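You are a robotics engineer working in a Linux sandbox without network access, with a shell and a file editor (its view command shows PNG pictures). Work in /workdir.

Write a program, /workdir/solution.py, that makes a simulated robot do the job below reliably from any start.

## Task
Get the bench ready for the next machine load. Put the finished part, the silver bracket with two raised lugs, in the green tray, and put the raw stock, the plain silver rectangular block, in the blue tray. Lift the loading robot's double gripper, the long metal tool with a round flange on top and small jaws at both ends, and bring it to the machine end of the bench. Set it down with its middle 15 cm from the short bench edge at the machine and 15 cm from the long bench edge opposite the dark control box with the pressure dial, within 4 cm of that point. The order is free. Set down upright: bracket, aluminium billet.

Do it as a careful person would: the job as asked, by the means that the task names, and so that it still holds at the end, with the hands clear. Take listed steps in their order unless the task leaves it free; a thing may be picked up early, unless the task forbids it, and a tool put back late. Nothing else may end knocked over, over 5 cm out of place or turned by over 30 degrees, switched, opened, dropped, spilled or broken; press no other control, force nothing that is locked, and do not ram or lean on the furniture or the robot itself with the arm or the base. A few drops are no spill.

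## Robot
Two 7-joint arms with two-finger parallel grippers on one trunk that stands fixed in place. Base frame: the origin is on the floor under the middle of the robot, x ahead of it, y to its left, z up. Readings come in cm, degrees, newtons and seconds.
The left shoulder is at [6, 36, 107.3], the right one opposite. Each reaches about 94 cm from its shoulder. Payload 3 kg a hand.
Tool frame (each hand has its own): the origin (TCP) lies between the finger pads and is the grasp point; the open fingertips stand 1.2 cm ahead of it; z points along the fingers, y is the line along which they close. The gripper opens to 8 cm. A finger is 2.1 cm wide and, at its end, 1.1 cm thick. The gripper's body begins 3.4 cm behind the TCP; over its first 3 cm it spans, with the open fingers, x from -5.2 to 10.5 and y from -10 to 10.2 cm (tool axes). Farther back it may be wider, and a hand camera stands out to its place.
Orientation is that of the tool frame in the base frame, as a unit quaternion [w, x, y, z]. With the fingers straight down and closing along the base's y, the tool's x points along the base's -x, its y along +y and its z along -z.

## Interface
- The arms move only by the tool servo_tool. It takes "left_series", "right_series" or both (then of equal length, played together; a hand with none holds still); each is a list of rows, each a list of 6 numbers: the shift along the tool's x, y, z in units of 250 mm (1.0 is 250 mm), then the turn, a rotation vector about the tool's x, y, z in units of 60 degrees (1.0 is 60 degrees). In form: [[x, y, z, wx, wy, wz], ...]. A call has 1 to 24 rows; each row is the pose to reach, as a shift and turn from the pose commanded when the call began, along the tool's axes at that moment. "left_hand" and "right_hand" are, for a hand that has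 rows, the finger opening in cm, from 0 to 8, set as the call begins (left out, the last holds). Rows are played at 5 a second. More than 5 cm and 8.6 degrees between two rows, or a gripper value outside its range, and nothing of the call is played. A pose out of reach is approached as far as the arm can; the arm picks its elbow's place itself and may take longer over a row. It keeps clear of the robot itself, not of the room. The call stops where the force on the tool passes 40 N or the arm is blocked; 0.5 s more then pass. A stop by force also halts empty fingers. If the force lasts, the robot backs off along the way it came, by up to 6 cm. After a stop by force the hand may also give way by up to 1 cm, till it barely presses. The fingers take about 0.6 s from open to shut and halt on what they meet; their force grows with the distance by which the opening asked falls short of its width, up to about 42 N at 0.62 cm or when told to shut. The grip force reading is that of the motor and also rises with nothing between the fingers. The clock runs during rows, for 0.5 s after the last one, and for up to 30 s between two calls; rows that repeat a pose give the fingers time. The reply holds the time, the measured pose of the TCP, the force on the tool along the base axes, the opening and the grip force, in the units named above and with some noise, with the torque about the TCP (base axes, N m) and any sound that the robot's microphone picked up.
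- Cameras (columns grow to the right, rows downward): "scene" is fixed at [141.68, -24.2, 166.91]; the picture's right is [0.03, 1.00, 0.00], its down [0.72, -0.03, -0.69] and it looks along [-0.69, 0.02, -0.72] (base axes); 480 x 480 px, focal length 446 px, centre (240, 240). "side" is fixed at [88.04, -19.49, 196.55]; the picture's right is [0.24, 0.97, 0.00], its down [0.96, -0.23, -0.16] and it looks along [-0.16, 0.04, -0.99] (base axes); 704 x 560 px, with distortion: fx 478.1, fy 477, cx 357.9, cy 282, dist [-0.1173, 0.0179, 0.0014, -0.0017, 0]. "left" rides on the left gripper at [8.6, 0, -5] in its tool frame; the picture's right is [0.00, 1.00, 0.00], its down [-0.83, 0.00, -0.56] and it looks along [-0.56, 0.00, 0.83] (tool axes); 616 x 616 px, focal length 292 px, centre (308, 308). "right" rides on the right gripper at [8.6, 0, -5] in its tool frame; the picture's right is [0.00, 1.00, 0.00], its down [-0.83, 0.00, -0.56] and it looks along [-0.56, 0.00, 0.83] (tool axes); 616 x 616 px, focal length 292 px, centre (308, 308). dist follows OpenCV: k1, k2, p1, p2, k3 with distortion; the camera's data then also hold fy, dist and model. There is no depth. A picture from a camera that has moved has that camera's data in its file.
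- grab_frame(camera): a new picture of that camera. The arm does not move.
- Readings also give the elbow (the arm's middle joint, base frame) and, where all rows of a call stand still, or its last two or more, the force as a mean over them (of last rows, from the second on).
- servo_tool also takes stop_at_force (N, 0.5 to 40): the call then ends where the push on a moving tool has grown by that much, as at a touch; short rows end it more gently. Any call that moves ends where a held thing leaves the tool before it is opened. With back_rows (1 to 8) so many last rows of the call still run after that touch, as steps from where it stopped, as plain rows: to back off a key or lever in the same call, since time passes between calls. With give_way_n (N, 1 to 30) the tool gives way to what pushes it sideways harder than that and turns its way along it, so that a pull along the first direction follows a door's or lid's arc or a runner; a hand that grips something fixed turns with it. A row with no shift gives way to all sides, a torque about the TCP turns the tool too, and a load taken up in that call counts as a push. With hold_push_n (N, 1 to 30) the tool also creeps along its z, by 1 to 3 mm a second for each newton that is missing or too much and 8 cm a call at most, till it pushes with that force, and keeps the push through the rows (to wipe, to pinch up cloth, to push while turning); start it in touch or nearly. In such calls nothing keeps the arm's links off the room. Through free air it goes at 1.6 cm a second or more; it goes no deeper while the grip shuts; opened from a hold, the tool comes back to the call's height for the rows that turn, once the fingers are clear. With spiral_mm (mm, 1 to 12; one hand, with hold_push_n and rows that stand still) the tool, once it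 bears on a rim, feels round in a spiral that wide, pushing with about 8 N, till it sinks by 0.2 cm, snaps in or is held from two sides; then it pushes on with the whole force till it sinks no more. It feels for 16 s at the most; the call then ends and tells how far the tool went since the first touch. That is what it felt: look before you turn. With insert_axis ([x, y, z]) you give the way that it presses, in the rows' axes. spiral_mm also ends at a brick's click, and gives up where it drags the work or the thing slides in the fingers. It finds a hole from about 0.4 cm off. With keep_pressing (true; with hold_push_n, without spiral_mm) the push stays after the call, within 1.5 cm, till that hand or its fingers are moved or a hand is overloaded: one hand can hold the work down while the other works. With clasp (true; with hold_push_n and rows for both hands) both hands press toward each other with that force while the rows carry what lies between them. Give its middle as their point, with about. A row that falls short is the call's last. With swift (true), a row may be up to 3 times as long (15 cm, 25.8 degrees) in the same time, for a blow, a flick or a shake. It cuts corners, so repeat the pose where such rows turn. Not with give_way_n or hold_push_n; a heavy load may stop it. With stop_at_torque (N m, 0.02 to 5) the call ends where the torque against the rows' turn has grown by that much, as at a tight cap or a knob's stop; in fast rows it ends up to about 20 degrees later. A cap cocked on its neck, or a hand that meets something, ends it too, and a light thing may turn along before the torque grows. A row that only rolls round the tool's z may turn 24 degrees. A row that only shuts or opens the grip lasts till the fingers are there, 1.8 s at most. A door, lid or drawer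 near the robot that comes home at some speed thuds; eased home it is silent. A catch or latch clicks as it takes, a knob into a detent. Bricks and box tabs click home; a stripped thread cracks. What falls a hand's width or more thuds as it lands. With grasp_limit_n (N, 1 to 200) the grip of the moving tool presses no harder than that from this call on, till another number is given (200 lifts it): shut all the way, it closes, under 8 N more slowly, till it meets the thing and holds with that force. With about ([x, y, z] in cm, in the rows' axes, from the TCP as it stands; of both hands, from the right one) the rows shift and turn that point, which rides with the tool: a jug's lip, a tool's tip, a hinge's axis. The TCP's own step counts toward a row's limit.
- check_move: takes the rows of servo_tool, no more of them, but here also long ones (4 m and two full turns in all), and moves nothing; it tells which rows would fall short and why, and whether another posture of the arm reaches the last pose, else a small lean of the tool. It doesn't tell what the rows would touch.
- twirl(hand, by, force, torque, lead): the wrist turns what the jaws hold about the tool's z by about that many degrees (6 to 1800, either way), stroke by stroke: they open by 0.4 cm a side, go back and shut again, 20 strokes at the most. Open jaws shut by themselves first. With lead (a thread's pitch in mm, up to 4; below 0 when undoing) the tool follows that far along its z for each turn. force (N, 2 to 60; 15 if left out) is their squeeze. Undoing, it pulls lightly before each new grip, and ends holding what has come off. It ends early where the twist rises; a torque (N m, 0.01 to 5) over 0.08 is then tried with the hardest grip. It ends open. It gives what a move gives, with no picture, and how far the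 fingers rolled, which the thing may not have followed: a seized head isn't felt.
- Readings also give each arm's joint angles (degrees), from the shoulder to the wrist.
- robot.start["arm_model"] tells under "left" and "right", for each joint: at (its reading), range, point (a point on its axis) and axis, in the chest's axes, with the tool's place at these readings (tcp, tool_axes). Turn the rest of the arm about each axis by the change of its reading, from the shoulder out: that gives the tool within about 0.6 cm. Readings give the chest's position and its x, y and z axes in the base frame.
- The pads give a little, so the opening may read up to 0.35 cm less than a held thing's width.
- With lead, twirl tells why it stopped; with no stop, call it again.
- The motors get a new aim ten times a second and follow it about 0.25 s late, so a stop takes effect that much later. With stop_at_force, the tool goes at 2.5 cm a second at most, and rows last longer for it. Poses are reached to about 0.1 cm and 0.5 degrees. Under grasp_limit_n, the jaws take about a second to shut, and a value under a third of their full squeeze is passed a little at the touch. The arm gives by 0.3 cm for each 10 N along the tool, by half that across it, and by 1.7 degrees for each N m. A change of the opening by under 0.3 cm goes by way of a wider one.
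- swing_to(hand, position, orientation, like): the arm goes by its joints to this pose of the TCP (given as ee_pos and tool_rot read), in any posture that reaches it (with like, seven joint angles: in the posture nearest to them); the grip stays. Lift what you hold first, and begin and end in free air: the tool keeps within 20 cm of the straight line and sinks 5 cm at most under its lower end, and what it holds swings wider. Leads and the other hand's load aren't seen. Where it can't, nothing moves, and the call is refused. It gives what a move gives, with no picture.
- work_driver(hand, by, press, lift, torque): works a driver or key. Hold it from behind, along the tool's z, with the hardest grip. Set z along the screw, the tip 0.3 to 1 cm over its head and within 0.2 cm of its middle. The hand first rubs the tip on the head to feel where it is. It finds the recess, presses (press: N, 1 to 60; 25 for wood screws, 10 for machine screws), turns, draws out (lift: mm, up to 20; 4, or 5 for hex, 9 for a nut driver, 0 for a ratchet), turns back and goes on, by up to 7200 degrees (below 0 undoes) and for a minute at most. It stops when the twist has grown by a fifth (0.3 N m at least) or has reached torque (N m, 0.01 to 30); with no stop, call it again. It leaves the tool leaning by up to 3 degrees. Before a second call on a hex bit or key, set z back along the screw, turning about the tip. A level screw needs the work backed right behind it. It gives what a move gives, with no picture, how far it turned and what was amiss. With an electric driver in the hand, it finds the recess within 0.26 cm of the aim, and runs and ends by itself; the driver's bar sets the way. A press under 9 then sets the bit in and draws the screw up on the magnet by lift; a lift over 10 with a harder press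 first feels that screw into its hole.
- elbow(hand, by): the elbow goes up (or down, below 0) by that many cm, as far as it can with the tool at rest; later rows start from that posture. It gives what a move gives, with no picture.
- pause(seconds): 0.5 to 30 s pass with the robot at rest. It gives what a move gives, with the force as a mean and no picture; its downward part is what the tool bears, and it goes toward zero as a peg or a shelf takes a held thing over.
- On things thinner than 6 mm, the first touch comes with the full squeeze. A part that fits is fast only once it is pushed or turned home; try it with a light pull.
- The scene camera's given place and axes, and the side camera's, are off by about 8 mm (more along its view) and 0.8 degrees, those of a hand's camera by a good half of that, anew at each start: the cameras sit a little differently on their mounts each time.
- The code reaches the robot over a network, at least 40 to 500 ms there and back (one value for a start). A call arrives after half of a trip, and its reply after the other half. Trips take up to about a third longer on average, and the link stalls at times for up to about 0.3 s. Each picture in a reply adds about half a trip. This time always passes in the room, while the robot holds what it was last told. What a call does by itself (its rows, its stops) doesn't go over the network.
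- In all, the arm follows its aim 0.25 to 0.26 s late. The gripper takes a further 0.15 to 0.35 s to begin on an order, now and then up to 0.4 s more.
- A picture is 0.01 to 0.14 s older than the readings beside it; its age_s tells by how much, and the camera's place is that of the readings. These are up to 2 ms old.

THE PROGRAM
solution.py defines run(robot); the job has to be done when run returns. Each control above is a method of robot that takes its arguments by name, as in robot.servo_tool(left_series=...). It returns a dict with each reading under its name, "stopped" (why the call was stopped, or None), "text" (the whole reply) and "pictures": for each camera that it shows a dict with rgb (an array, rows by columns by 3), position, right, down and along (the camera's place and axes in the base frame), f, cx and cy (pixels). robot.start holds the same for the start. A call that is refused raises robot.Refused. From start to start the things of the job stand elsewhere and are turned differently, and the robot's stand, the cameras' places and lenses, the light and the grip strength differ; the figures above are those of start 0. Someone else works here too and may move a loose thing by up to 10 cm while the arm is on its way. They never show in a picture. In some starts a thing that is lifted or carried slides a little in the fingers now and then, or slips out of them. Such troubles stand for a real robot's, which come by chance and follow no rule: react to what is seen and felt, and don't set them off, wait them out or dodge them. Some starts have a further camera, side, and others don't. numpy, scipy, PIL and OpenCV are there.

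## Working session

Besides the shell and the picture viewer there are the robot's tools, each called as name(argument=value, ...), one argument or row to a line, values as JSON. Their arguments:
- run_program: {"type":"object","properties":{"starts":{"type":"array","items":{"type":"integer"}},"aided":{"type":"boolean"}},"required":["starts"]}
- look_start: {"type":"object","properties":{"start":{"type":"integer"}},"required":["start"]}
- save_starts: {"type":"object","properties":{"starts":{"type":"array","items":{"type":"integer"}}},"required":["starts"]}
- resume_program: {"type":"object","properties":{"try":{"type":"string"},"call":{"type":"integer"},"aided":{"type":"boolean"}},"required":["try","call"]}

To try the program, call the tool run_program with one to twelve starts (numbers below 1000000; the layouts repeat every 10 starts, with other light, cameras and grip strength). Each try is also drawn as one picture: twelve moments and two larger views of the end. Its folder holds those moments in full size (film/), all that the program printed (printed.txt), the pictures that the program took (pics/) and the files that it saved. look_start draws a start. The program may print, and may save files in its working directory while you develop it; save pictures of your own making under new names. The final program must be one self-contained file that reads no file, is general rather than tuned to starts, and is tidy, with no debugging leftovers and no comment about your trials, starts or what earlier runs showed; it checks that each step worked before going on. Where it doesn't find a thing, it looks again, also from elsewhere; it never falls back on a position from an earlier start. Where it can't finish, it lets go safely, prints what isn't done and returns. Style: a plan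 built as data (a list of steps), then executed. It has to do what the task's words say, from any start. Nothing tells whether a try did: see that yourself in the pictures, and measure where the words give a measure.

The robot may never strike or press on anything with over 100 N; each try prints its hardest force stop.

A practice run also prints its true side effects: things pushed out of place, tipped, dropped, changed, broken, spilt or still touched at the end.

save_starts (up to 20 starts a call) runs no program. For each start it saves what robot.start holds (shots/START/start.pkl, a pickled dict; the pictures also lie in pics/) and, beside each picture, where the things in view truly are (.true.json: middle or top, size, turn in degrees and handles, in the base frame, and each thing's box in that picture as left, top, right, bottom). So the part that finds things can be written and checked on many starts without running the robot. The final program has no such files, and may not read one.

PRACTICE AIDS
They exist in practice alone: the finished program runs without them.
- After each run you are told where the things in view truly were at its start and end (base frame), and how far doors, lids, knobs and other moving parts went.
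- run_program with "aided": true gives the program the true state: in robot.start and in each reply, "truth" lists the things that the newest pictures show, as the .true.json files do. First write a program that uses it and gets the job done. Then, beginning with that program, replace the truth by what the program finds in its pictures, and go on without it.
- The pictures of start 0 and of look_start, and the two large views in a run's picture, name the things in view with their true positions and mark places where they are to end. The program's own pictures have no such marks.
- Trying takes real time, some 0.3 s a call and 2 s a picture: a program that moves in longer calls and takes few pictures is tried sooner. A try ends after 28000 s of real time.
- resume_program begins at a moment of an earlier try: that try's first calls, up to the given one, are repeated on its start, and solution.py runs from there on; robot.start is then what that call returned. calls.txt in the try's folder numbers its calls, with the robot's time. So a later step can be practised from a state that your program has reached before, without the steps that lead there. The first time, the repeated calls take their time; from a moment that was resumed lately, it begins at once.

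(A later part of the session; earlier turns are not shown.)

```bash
        costs = 1.5 * np.maximum(3.5 - margin, 0) ** 1.5 + 0.1 * np.linalg.norm(points[:, :2] - self.tray.xy, axis=1)
        return points[margin > 0.6], costs[margin > 0.6]

    def holds(self, pose):
        return pose.stance == 0 and self.margin(pose.to_base(pose.shape.hull)) > -0.4


class AtPoint:
    """With its middle on a point of the bench."""

    def __init__(self, point):
        self.point = point

    def spots(self, hull):
        shifts = grid(*[(-1.0, 0.0, 1.0)] * 2).reshape(-1, 3)
        return self.point + shifts, 10 * np.linalg.norm(shifts, axis=1)

    def holds(self, pose):
        return np.linalg.norm(pose.xy - self.point[:2]) < 2.0


class OnFreeBench:
    """A roomy place on the way, well within the reach of the arm that goes on from there."""

    def __init__(self, terrain, start, shoulder):
        points, room = terrain.points[::6, ::6], terrain.clearance()[::6, ::6]
        costs = (0.1 * np.linalg.norm(points[..., :2] - start, axis=-1) + 0.6 * np.maximum(11 - room, 0)
                 + 0.3 * np.maximum(np.linalg.norm(points[..., :2] - shoulder[:2], axis=-1) - 68, 0))
        self.points, self.costs = points[room > 6], costs[room > 6]

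    def spots(self, hull):
        return self.points, self.costs


# ---------------------------------------------------------------- planning one transfer

@dataclass(frozen=True)
class Grasp:
    arm: Arm
    thing: Pose
    hand: np.ndarray
    width: float
    opening: float
    cost: float

    @property
    def lookout(self):
        """Where the camera shows the thing well, on the way to the grasp."""
        back = 13 if self.thing.shape is DOUBLE_GRIPPER else 10
        return self.arm.drawn_in(self.hand - np.r_[back * tool_axes(*self.hand[3:])[:, 2], 0, 0], 0)

    def carried(self, points, hand):
        """Where points of the thing's own frame are when the hand is at this pose."""
        swing = tool_axes(*hand[3:]) @ tool_axes(*self.hand[3:]).T
        return (self.thing.to_base(points) - self.hand[:3]) @ swing.T + hand[:3]

    def follows(self, thing):
        """The same grasp on the thing at a slightly different pose."""
        yaw = wrap(thing.yaw - self.thing.yaw)
        position = turn(2, yaw) @ (self.hand[:3] - self.thing.origin) + thing.origin
        return replace(self, thing=thing, hand=np.r_[position, self.hand[3] + yaw, self.hand[4]])


@dataclass(frozen=True)
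class Transfer:
    grasp: Grasp
    hand: np.ndarray
    result: Pose
    cost: float

    def carry(self, terrain, start):
        """Waypoints from the hand's start to above the place, clear of all that is on the way."""
        grasp = self.grasp
        body = underside(grasp.thing.shape.solids) * (1.2, 1.2, 1)
        path = [start] + grasp.arm.route(start, raised(self.hand, start[2] - self.hand[2]))
        height = self.hand[2] + LIFT
        for a, b in zip(path, path[1:]):
            for hand in np.linspace(a, b, 8):
                for points in (grasp.carried(body, hand), hand_points(hand, grasp.width)):
                    top = min(terrain.highest(points), terrain.corner.floor + 6)
                    height = max(height, hand[2] + top + 1.8 - points[:, 2].min())
        height = max(height, grasp.hand[2] + LIFT)
        return [raised(hand, height - hand[2]) for hand in path]


@lru_cache
def hand_body(gap):
    return underside(hand_solids(gap))


def hand_points(hand, gap):
    return hand_body(gap) @ tool_axes(*hand[3:]).T + hand[:3]


def hindrance(terrain, hand, gap):
    """A cost for a hand pose that is tight, infinite for one that meets something."""
    firm, guessed = terrain.intrusion(hand_points(hand, gap))
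    return np.inf if firm > -0.2 else 4 * guessed + 4 * max(firm + 0.8, 0)


def grasps(arm, thing, terrain):
    """All ways in which this arm can take hold of the thing."""
    hull = thing.to_base(thing.shape.hull)
    tilts = (0,) if thing.shape is DOUBLE_GRIPPER else (-25, -12, 0, 12, 22, 30, 36, 42)
    for grip, half_turns, tilt in itertools.product(thing.shape.grips, range(-2, 2), tilts):
        closing = thing.axes[:, grip.axis]
        if abs(closing[2]) > 0.2:
            continue
        yaw = heading(closing) + 90 + 180 * half_turns
        axes = tool_axes(yaw, tilt)
        tips = grip.tips if thing.stance == 0 else max(np.ptp(hull[:, 2]) - 2.7, 0.35)
        position = thing.to_base(2.8 * UP) + 0.2 * axes[:, 2]
        position[2] = thing.floor + tips - 1.2 * axes[2, 2] + 1.05 * abs(axes[2, 0])
        position -= axes[:, 2] * max(((position - hull) @ axes[:, 2]).max() - 3.0, 0)
        if not arm.reaches(position, yaw, tilt):
            continue
        hand = np.r_[position, yaw, tilt]
        cost, opening = min((hindrance(terrain, hand, gap) + extra, gap) for gap, extra in
                            ((min(grip.width + 3, 8), 0), (np.clip(grip.width + 1.4, 2.8, 8), 2)))
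        cost += grip.cost + 0.005 * abs(yaw - arm.hand[3]) + 0.3 * max(arm.wrist_distance(position, yaw, tilt) - 66, 0)
        if cost < np.inf:
            yield Grasp(arm, thing, hand, grip.width, opening, cost)


def transfer_to(target, grasp, terrain):
    """The best way to set the grasped thing down at the target, stood up if it lies; or None."""
    arm, thing = grasp.arm, grasp.thing
    shape, options = thing.shape, []
    tilts = {grasp.hand[4]} | ({-36, -32, -28, 42, 48, 54} if thing.stance else set())
    for turned, tilt in itertools.product(range(-210, 211, 15), tilts):
        hand = np.array([0, 0, 0, grasp.hand[3] + turned, tilt])
        origin, ahead, above = grasp.carried(np.array([(0, 0, 0), (1, 0, 0), UP]), hand)
        lean = np.degrees(np.arccos(min((above - origin)[2], 1)))
        if tilt == grasp.hand[4]:
            stance, yaw, cost = thing.stance, thing.yaw + turned, 30 * bool(thing.stance) + 0.06 * abs(tilt)
        elif lean < (32 if shape is BRACKET else 21):
            stance, yaw, cost = 0, heading(ahead - origin), 0.4 * lean
        else:
            continue
        hull = grasp.carried(shape.hull, hand)
        foot = np.r_[(hull.min(0) + hull.max(0))[:2] / 2, hull[:, 2].min()]
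        points, costs = target.spots(hull - foot)
        costs = costs + cost + 0.012 * abs(turned) + np.maximum(arm.wrist_distance(points - foot, *hand[3:]) - 69, 0)
        within = np.flatnonzero(arm.reaches(points - foot, *hand[3:]))
        for k in within[np.argsort(costs[within])[:6]]:
            result = Pose(shape, *points[k, :2], yaw, points[k, 2], stance)
            options.append(Transfer(grasp, np.r_[points[k] - foot, hand[3:]], result, grasp.cost + costs[k]))
    best = None
    for option in sorted(options, key=lambda option: option.cost)[:40]:
        if best and option.cost >= best.cost:
            break
        firm, guessed = terrain.intrusion(grasp.carried(underside(shape.solids), option.hand))
        cost = option.cost + guessed + hindrance(terrain, option.hand, min(grasp.width + RELEASE, 8))
        if firm < 0.1 and cost < (best.cost if best else np.inf):
            best = replace(option, cost=cost)
    return best


def transfers(arms, thing, target, terrain):
    found = (transfer_to(target, grasp, terrain) for arm in arms for grasp in grasps(arm, thing, terrain))
    return sorted(filter(None, found), key=lambda transfer: transfer.cost)


E
cat > dev/p6_job.py <<'E'
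# ---------------------------------------------------------------- doing the job

class Job:
    """What is known of the bench, and the steps that a plan is made of."""

    SURVEY = (("right", ((60, -45, 32, -25, 10), (68, -26, 28, -75, 10), (62, -12, 25, 0, -10),
                         (68, -45, 28, 70, 0), (70, -28, 30, 150, 20))),
              ("left", ((60, 28, 32, 10, 10), (64, 0, 28, 60, 10), (60, 0, 25, -15, -10),
                        (68, 20, 28, -80, 5))))

    def __init__(self, robot):
        self.arms = {side: Arm(robot, side) for side in ("right", "left")}
        self.active = None
        self.floor = bench_height([View(picture, np.zeros(6)) for name, picture
                                   in robot.start["pictures"].items() if name != "side"])
        self.known = {}
        self.clutter = None
        self.surveys = 0

    # ---- moving about

    def go(self, arm, hand, gap=None):
        """Take an empty hand somewhere, with the other arm out of its way."""
        if self.active is not arm:
            for other in self.arms.values():
                if other is not arm:
                    self.park(other)
            self.active = arm
        arm.follow(arm.route_over(np.array(hand, float), self.floor + SAFE_HEIGHT), gap=gap)

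    def park(self, arm):
        home = np.array([42.0, 44.0 * arm.sign, self.floor + 32, 0, 0])
        if np.abs(arm.hand - home).max() > 2:
            arm.follow(arm.route_over(home, self.floor + SAFE_HEIGHT))

    def views_from(self, arm, hands):
        views = []
        for hand in hands:
            try:
                self.go(arm, hand, gap=8)
            except Halted as halt:
                print(f"a viewpoint was not reached: {halt}")
            views.append(arm.look())
        return views

    # ---- finding things

    def terrain(self, without=None):
        return Terrain(self.known[BENCH_CORNER], self.clutter,
                       [pose for shape, pose in self.known.items() if shape not in (BENCH_CORNER, without)])

    def floor_at(self, xy):
        in_tray = any((abs(self.known[tray].to_own(np.r_[xy, 0])) < TRAY_INSIDE[1])[:2].all()
                      for tray in TRAYS if tray in self.known)
        return self.floor + in_tray * TRAY_INSIDE[1, 2]

    def calibrate(self, views, reaches):
        """Fit the cameras' mounts, the bench's height and all that is known to the views."""
        poses = align([(pose, views) for pose in self.known.values()], reaches,
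                      [arm.mount for arm in self.arms.values()])
        self.floor += poses[0].floor - next(iter(self.known.values())).floor
        self.known = {pose.shape: pose for pose in poses}

    def survey(self):
        """Look over the whole bench, from other places each time, and note all that is found."""
        shift = np.array([3, 4, 3, 15, 5]) * (0, 1, -1)[self.surveys % 3] + (0, 0, self.floor, 0, 0)
        self.surveys += 1
        views = [view for side, hands in self.SURVEY
                 for view in self.views_from(self.arms[side], hands + shift)]
        trays = list(filter(None, (find_tray(tray, views, self.floor) for tray in TRAYS)))
        if not trays:
            return False
        self.known = {tray.shape: tray for tray in trays}
        self.calibrate(views, (16, 12, 8, 5))
        corner = find_corner(views, self.floor, trays[-1].xy)
        if not corner:
            self.known = {}
            return False
        self.known[BENCH_CORNER] = corner
        self.calibrate(views, (12, 8, 5, 3))
        doubtful = []
        for shape in THINGS:
            tiles = self.tiles(views, 10 if shape is DOUBLE_GRIPPER else 2)
            found = self.recognise(shape, views, tiles, all_stances=self.surveys > 1)
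            if found and found[0].score > SURE:
                self.known[shape] = found[0]
                self.calibrate(views, (5, 3))
            else:
                doubtful.append((shape, found[:3]))
        self.map_clutter(views)
        for shape, found in doubtful:
            any(self.inspect(shape, pose.xy) for pose in found)
        return all(shape in self.known for shape in TRAYS + THINGS)

    def map_clutter(self, views):
        """Mark where no view shows bare bench and no known thing stands."""
        bare, _ = tint_map(views, "bare", workspace(Terrain.CELL, self.floor))
        self.clutter = np.zeros(bare.shape, bool)
        near_known = cv2.dilate(np.uint8(self.terrain().firm > 0), np.ones((7, 7))) > 0
        self.clutter = cv2.morphologyEx(np.uint8((bare < 0.25) & ~near_known), cv2.MORPH_OPEN, np.ones((3, 3))) > 0

    def tiles(self, views, least, around=None, radius=np.inf):
        """Busy tiles on the bench that an arm can reach."""
        corner = self.known[BENCH_CORNER]
        return [(x, y, self.floor_at((x, y))) for x, y in busy_tiles(views, self.floor, least)
                if (corner.to_own(np.array([x, y, 0]))[:2] > -2).all()
                and min(np.hypot(*(arm.shoulder[:2] - (x, y))) for arm in self.arms.values()) < 96
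                and (around is None or np.hypot(*(around - (x, y))) < radius)]

    def recognise(self, shape, views, tiles, all_stances):
        """Fitted poses of the thing in these tiles, the likeliest first."""
        def rated(pose):
            return replace(pose, score=pose.score * loneliness(pose, views))

        stances = range(len(shape.stances)) if all_stances else [0]
        rough = best_few(search(shape, views, tiles, stances), 60, 2, 15)
        rough = best_few(map(rated, rough), 12, 2, 25)
        found = [fitted(replace(pose, floor=self.floor_at(pose.xy)), views) for pose in rough]
        return sorted((pose for pose in found if not self.is_another(pose, views)),
                      key=lambda pose: -rated(pose).score)

    def is_another(self, pose, views):
        """Whether another thing that is known to be there explains the place better."""
        for other in (self.known.get(shape) for shape in THINGS if shape is not pose.shape):
            if other and (abs(other.to_own(np.r_[pose.xy, other.floor + 1]))[:2]
                          < other.shape.hull.max(0)[:2] + 0.5).all():
                if fitted(other, views).score > min(pose.score, SURE):
                    return True
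        return False

    def notice(self, shape, views, xy, radius):
        """Search the views around a place; note the thing if it is surely there."""
        found = self.recognise(shape, views, self.tiles(views, 1, xy, radius), all_stances=True)
        if not found or found[0].score < SURE:
            return None
        pose, before = found[0], self.known.get(shape)
        if shape is BILLET and pose.stance and before:
            toward_top = before.axes[:2, 2] if before.stance else pose.xy - before.xy
            pose = pose.nudged(yaw=180 * (pose.axes[:2, 2] @ toward_top < 0))
        self.known[shape] = pose
        return pose

    def inspect(self, shape, xy):
        """Look for the thing around a place, from two sides."""
        target = np.r_[xy, self.floor]
        arm = min(self.arms.values(),
                  key=lambda arm: np.linalg.norm(target - arm.shoulder) - 10 * (arm is self.active))
        views = self.views_from(arm, arm.viewpoints(target, 30))
        self.watch_trays(views)
        return self.notice(shape, views, xy, 18)

    def find(self, shape):
        """See the thing afresh: where it last was, or else anywhere on the bench."""
        if shape in self.known and self.inspect(shape, self.known[shape].xy):
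            return True
        for _ in range(2):
            self.survey()
            if shape in self.known:
                return True
        return False

    def watch_trays(self, views):
        """Follow the trays that these views show, in case one has been moved."""
        for shape in TRAYS:
            before, now = self.known.get(shape), find_tray(shape, views, self.floor)
            if now and (not before or np.linalg.norm(now.xy - before.xy) < 20):
                now = fitted(now, views, (16, 10, 5, 3))
                if now.score > max(0.5, agreement(before, views) + 0.15 if before else 0):
                    self.known[shape] = now

    # ---- moving things

    def target(self, place):
        if place in TRAYS:
            return InTray(self.known[place])
        return AtPoint(self.known[BENCH_CORNER].to_base(np.array([*place, 0.0])))

    def choose(self, thing, place):
        """A transfer to the place, or else to a free spot from which one is possible."""
        terrain, target, arms = self.terrain(thing.shape), self.target(place), self.arms.values()
        if thing.stance == 0:
            for transfer in transfers(arms, thing, target, terrain)[:10]:
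                if self.playable(transfer, terrain):
                    return transfer, target
        middle = target.spots(np.zeros((1, 3)))[0].mean(0)
        last = min(arms, key=lambda arm: np.linalg.norm(middle - arm.shoulder))
        spot = OnFreeBench(terrain, thing.xy, last.shoulder)
        for transfer in transfers(arms, thing, spot, terrain)[:20]:
            onward = thing.stance or transfers([last], transfer.result, target, terrain)
            if onward and self.playable(transfer, terrain):
                return transfer, spot
        return None, None

    def playable(self, transfer, terrain):
        grasp = transfer.grasp
        for other in self.arms.values():
            if other is not grasp.arm:
                self.park(other)
        return grasp.arm.can_follow(
            grasp.arm.route_over(grasp.lookout, self.floor + SAFE_HEIGHT)
            + [grasp.hand] + transfer.carry(terrain, grasp.hand) + [transfer.hand])

    def still_there(self, grasp):
        """The grasp, corrected by a new picture; fails if the thing is not where it was."""
        views = [grasp.arm.look()]
        seen = fitted(grasp.thing, views, (10, 5, 3))
        if seen.score < SURE or not alike(seen, grasp.thing, 0.8, 8):
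            raise Halted("it is not where it was")
        return grasp.follows(seen)

    def pick_up(self, grasp):
        arm = grasp.arm
        self.go(arm, grasp.lookout, gap=8)
        grasp = self.still_there(grasp)
        arm.follow([raised(grasp.hand, 4.5)], step=2.5)
        grasp = self.still_there(grasp)
        arm.follow([raised(grasp.hand, 4.0)], gap=grasp.opening)
        if arm.lower(grasp.hand, force=5, step=0.4) and arm.hand[2] > grasp.hand[2] + 0.5:
            raise Halted("the fingers met something on the way down")
        arm.set_fingers(0)
        if abs(arm.gap - grasp.width) > 0.7:
            arm.set_fingers(grasp.opening)
            raise Halted("the fingers did not close on it")
        return replace(grasp, hand=np.r_[arm.hand[:3], grasp.hand[3:]])

    @staticmethod
    def holding(grasp):
        return grasp.arm.gap > max(grasp.width - 1.2, 0.3)

    def carry(self, transfer, place, target):
        """Bring the held thing above its place, following a tray that has been moved."""
        grasp, arm = transfer.grasp, transfer.grasp.arm
        shape = grasp.thing.shape
        for _ in range(4):
            lifted, *onward = transfer.carry(self.terrain(shape), arm.hand)
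            arm.follow([lifted], step=1.5)
            arm.follow(onward, step=2.5)
            if not self.holding(grasp):
                raise Halted("it slipped out of the fingers")
            if not isinstance(target, InTray):
                return transfer
            self.watch_trays([arm.look([grasp.carried(shape.hull, raised(arm.hand, drop)) for drop in (0, -1)])])
            if alike(self.known[place], target.tray, 0.5, 4):
                return transfer
            terrain, target = self.terrain(shape), self.target(place)
            transfer = transfer_to(target, grasp, terrain)
            if not transfer:
                target = OnFreeBench(terrain, arm.hand[:2], arm.shoulder)
                transfer = transfer_to(target, grasp, terrain)
            if not transfer:
                break
        raise Halted("its place keeps changing")

    def set_down(self, grasp, hand):
        """Lower the held thing till it stands, and let go."""
        arm = grasp.arm
        touched = arm.lower(raised(hand, 1.8), force=4, step=0.4) or arm.lower(raised(hand, -1.2), force=3, step=0.15)
        if not self.holding(grasp):
            raise Halted("it slipped out of the fingers")
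        if not touched or arm.hand[2] > hand[2] + 1.9:
            raise Halted("it did not come to stand where it should")
        self.let_go(grasp)

    def let_go(self, grasp):
        grasp.arm.set_fingers(min(grasp.width + RELEASE, 8))
        grasp.arm.follow([raised(grasp.arm.hand, 5)], step=1.5)

    def recover(self, grasp):
        """After a halt: note where the thing last was, and get the hand clear of it."""
        arm, shape = grasp.arm, grasp.thing.shape
        x, y, _ = grasp.carried(2 * UP, arm.hand)
        self.known[shape] = replace(grasp.thing, x=x, y=y)
        if self.holding(grasp):
            terrain = self.terrain(shape)
            transfer = transfer_to(OnFreeBench(terrain, (x, y), arm.shoulder), grasp, terrain)
            if transfer:
                arm.follow(transfer.carry(terrain, arm.hand), step=2.0)
                self.known[shape] = transfer.result
            arm.lower(raised(arm.hand, self.floor + 1.5 - arm.hand[2]), force=3, step=0.3)
            self.let_go(grasp)

    def move(self, transfer, place, target):
        """Carry out one transfer; gives whether the thing was then seen where it was put."""
        grasp, shape = self.pick_up(transfer.grasp), transfer.grasp.thing.shape
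        hand = raised(transfer.hand, grasp.hand[2] - transfer.grasp.hand[2])
        try:
            transfer = self.carry(replace(transfer, grasp=grasp, hand=hand), place, target)
            self.set_down(grasp, transfer.hand)
        except Halted:
            self.recover(grasp)
            raise
        self.known[shape] = transfer.result
        views = self.views_from(grasp.arm, [raised(replace(grasp, hand=transfer.hand).lookout, 3)])
        self.watch_trays(views)
        return bool(self.notice(shape, views, transfer.result.xy, 8))

    # ---- the steps

    def look_around(self):
        return any(self.survey() for _ in range(3))

    def bring(self, shape, place):
        """Get the thing to its place, whatever happens to it on the way."""
        seen = shape in self.known
        for _ in range(ATTEMPTS):
            if not (seen or self.find(shape)) or (place in TRAYS and place not in self.known):
                return False
            if self.target(place).holds(self.known[shape]):
                return True
            try:
                transfer, target = self.choose(self.known[shape], place)
                if not transfer:
                    print(f"{shape.name}: no way to move it was found")
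                    return False
                seen = self.move(transfer, place, target)
            except Halted as halt:
                print(f"{shape.name}: {halt}; looking again")
                seen = False
        return False

    def confirm(self, shape, place):
        """See that the thing is still at its place, and bring it back if it is not."""
        return self.find(shape) and self.bring(shape, place)

    def stand_clear(self):
        for arm in self.arms.values():
            self.park(arm)
        return True


ERRANDS = [(DOUBLE_GRIPPER, (15.0, 15.0)), (BRACKET, GREEN_TRAY), (BILLET, BLUE_TRAY)]
PLAN = ([("look over the bench", Job.look_around, ())]
        + [(f"bring the {shape.name} to its place", Job.bring, (shape, place)) for shape, place in ERRANDS]
        + [(f"see the {shape.name} at its place", Job.confirm, (shape, place)) for shape, place in ERRANDS]
        + [("take the hands clear", Job.stand_clear, ())])


def run(robot):
    job = Job(robot)
    for title, step, arguments in PLAN:
        try:
            done = step(job, *arguments)
        except Halted as halt:
            print(f"{title}: {halt}")
            done = False
        print(f"{'done' if done else 'NOT DONE'}: {title}")
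E
python3 - <<'E'
s=open('/workdir/dev/p1_geometry.py').read()
s=s.replace("from functools import cached_property","from functools import cached_property, lru_cache")
s=s.replace("MOUNT_STIFFNESS = 5.0\n","""MOUNT_STIFFNESS = 5.0
CAMERA, CAMERA_AXIS = np.array([8.6, 0, -5]), np.array([-0.563, 0, 0.826])
SURE = 0.42
SAFE_HEIGHT = 12.0
LIFT = 5.0
RELEASE = 2.2
ATTEMPTS = 12
""")
open('/workdir/dev/p1_geometry.py','w').write(s)
s=open('/workdir/dev/p2_shapes.py').read()
s=s.rstrip()+"\nTRAYS, THINGS = (GREEN_TRAY, BLUE_TRAY), (DOUBLE_GRIPPER, BILLET, BRACKET)\n\n\n"
open('/workdir/dev/p2_shapes.py','w').write(s)
E
cat > dev/debug.py <<'E'


# ======== development harness
import pickle, time, traceback, io, contextlib
_run=run
_NAMES={'billet':'aluminium billet','bracket':'clamped bracket','double gripper':'double gripper','green tray':'out tray','blue tray':'tray'}
class Spy:
    def __init__(s,r): s._r=r; s.start=r.start; s.Refused=r.Refused; s.T={}; s.n=0; s.log=[]; s.t=0; s.last=r.start; s.note(r.start); s.elbow_y=0
    def note(s,r):
        for t in r.get('truth',[]):
            o=s.T.get(t['name']); c=t.get('centre',t.get('top'))
            if o and t['name'] in _NAMES.values() and (np.linalg.norm(np.subtract(c,o.get('centre',o.get('top'))))>.25 or abs(t.get('tilt',0)-o.get('tilt',0))>2): print(f"      truth {t['name']} {c} yaw {t.get('yaw')} tilt {t.get('tilt')}")
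            s.T[t['name']]=t
    def __getattr__(s,name):
        f=getattr(s._r,name)
        def call(**kw):
            r=f(**kw); s.n+=1
            if name=='check_move':
                if 'short' in r['text']: print(f'    [{s.n}] check:',r['text'][:150])
            elif name=='grab_frame':
                s.note(r); c=kw['camera']; s.log.append((s.n,c,{'pictures':r['pictures'],'gap':s.last.get(c+'_finger_gap'),'all':dict(s.T)}))
            else:
                s.last=r; s.t=r['t']; h='left' if 'left_series' in kw else 'right'; s.elbow_y=min(s.elbow_y,r['right_elbow'][1])
                if r['stopped'] or (h+'_hand' in kw and kw[h+'_hand']==0): print(f"    [{s.n}] t={s.t} {h} {r[h+'_ee_pos']} gap {r[h+'_finger_gap']} F {r[h+'_ft_force']} {r['stopped']}")
                extra=[l for l in r['text'].split('\n') if not l.startswith(('t:','left_','right_','chest','left joints','right joints','stopped'))]
                if extra: print(f'    [{s.n}] note',extra)
            return r
        return call
def _err(p):
    t=SPY.T.get(_NAMES.get(p.shape.name)); e=''
    if t:
        c=t.get('centre',t.get('top')); d=p.xy-c[:2]
        e=f" err {np.hypot(*d):.2f} {wrap(p.yaw-t['yaw']-(90 if p.shape is BRACKET else 0),180):.1f}"
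    return f"{p.shape.name} ({p.x:.1f},{p.y:.1f}) yaw {p.yaw:.0f} st {p.stance} sc {p.score:.2f}{e}"
def _wrap(name,fn):
    old=getattr(Job,name)
    def new(self,*a,**k):
        t0=time.process_time(); r=old(self,*a,**k); fn(self,a,r,time.process_time()-t0); return r
    setattr(Job,name,new)
_wrap('survey',lambda j,a,r,t:print(f'  [{SPY.n}] survey {t:.0f}s floor {j.floor:.2f}','; '.join(_err(p) for p in j.known.values())))
_wrap('recognise',lambda j,a,r,t:print(f'  [{SPY.n}] recognise {len(a[1])}v {len(a[2])}t {t:.0f}s',r and _err(r[0]),[(p.stance,round(float(p.score),2)) for p in r[1:] if not alike(p,r[0],1,10)][:3]))
_wrap('choose',lambda j,a,r,t:print(f'  [{SPY.n}] choose {t:.0f}s',r[0] and f"{r[0].grasp.arm.side} w {r[0].grasp.width} open {r[0].grasp.opening} pick {r[0].grasp.hand.round(1)} put {r[0].hand.round(1)} cost {r[0].cost:.1f} {type(r[1]).__name__}"))
_fitted=fitted
def _still(self,grasp,_old=Job.still_there):
    global fitted
    def f(*a): p=_fitted(*a); print(f'  [{SPY.n}] still?',_err(p)); return p
    fitted=f
    try: return _old(self,grasp)
    finally: fitted=_fitted
Job.still_there=_still
def _watch(self,views,_old=Job.watch_trays):
    b={t:self.known.get(t) for t in TRAYS}; _old(self,views)
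    for t in TRAYS:
        if self.known.get(t) is not b[t]: print(f'  [{SPY.n}] tray update',_err(self.known[t]))
Job.watch_trays=_watch
def run(robot):
    global SPY
    SPY=Spy(robot); out=io.StringIO()
    try:
        with contextlib.redirect_stdout(out): _run(SPY)
    except Exception: out.write(traceback.format_exc())
    out.write(f'elbow y min {SPY.elbow_y}\n')
    open('debug.txt','w').write(out.getvalue())
    pickle.dump(SPY.log,open('log.pkl','wb'))
    print(' | '.join(l[:70] for l in out.getvalue().split('\n') if l and not l.startswith((' ','done','elbow'))))
E
cat > build.sh <<'E'
cd /workdir; cat dev/p[1-6]_*.py > solution.py; if [ "$1" = debug ]; then cat dev/debug.py >> solution.py; fi; python3 -c "import ast;ast.parse(open('solution.py').read())"; wc -l solution.py
E
sh build.sh debug; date
```

```text
1290 solution.py
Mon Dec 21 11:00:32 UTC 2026
```

run_program(
  starts=[30],
  aided=true,
)

```text
start 30: the program ran to its end; ended at 824 s after 346 calls; force stops 0; side effects: billet tipped; picture: runs/006_start30/film.png
truly, at the start (base frame, cm): clamped bracket middle [62.6, 8.9, 86.8], turned -99.0 degrees; out tray top [79.7, -15.4, 85.4], turned -87.0 degrees; aluminium billet middle [68.7, 15.9, 87.0], turned 56.0 degrees; tray top [91.4, -53.8, 85.4], turned -110.0 degrees; double gripper middle [59.0, -28.5, 87.3], turned -109.0 degrees; loading bench top top [84.0, -5.0, 85.0], turned -180.0 degrees; second gripper left jaw middle [55.9, -37.6, 86.3], slid to 0.0 (shut 0.0, open 0.5); second gripper right jaw middle [58.6, -38.5, 86.3], slid to 0.0 (shut 0.0, open 0.5); chip brush middle [80.5, 6.2, 85.8], turned -90.0 degrees; first gripper left jaw middle [62.2, -19.5, 86.3], slid to 0.0 (shut 0.0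, open 0.5); first gripper right jaw middle [64.9, -20.4, 86.3], slid to 0.0 (shut 0.0, open 0.5); sponge middle [87.5, 13.0, 86.6]; finished parts tray middle [79.7, -15.4, 86.2], turned -87.0 degrees; cleaning cloth middle [85.3, 30.3, 85.1]
truly, at the end (base frame, cm): clamped bracket middle [79.7, -15.4, 87.2], turned -99.0 degrees; out tray top [79.7, -15.4, 85.4], turned -87.0 degrees; aluminium billet middle [88.7, -52.7, 87.4], turned -9.0 degrees; tray top [91.4, -53.8, 85.4], turned -110.0 degrees; double gripper middle [59.0, -28.5, 87.3], turned -109.0 degrees; loading bench top top [84.0, -5.0, 85.0], turned -180.0 degrees; second gripper left jaw middle [55.9, -37.6, 86.3], slid to 0.0 (shut 0.0, open 0.5); second gripper right jaw middle [58.6, -38.5, 86.3], slid to 0.0 (shut 0.0, open 0.5); first gripper left jaw middle [62.2, -19.5, 86.3], slid to 0.0 (shut 0.0, open 0.5); first gripper right jaw middle [64.9, -20.4, 86.3], slid to 0.0 (shut 0.0, open 0.5)
truly, parts that move: second gripper left jaw slides from 0 (shut) to 5 (open) mm: 0 at the start, 0 to 0 on the way, 0 at the end; second gripper right jaw slides from 0 (shut) to 5 (open) mm: 0 at the start, 0 to 0 on the way, 0 at the end; first gripper left jaw slides from 0 (shut) to 5 (open) mm: 0 at the start, 0 to 0 on the way, 0 at the end; first gripper right jaw slides from 0 (shut) to 5 (open) mm: 0 at the start, 0 to 0 on the way, 0 at the end; gauge lift lever turns from 0 (shut) to 55 (open) degrees: -0 at the start, -0 to -0 on the way, -0 at the end; spray bottle trigger turns from 0 (shut) to 20 (open) degrees: -0 at the start, -0 to -0 on the way, -0 at the end; gauge plunger slides from 0 (shut) to 25 (open) mm: -0 at the start, -0 to -0 on the way, -0 at the end; air valve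 turns from 0 (shut) to 90 (open) degrees: 90 at the start, 90 to 90 on the way, 90 at the end
double gripper: it is not where it was; looking again | double gripper: it is not where it was; looking again | double gripper: it is not where it was; looking again | double gripper: it is not where it was; looking again | double gripper: it is not where it was; looking again | double gripper: it is not where it was; looking again | double gripper: it is not where it was; looking again | double gripper: it is not where it was; looking again | double gripper: it is not where it was; looking again | double gripper: it is not where it was; looking again | double gripper: it is not where it was; looking again | double gripper: it is not where it was; looking again | NOT DONE: bring the double gripper to its place | billet: stopped in row 1 (right hand): the held thing left the tool; t | billet: stopped in row 9 (right hand): the held thing left the tool; t | double gripper: it is not where it was; looking again | double gripper: it is not where it was; looking again | double gripper: it is not where it was; looking again | double gripper: it is not where it was; looking again | double gripper: it is not where it was; looking again | double gripper: it is not where it was; looking again | double gripper: it is not where it was; looking again | double gripper: it is not where it was; looking again | double gripper: it is not where it was; looking again | double gripper: it is not where it was; looking again | double gripper: it is not where it was; looking again | double gripper: it is not where it was; looking again | NOT DONE: see the double gripper at its place
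```

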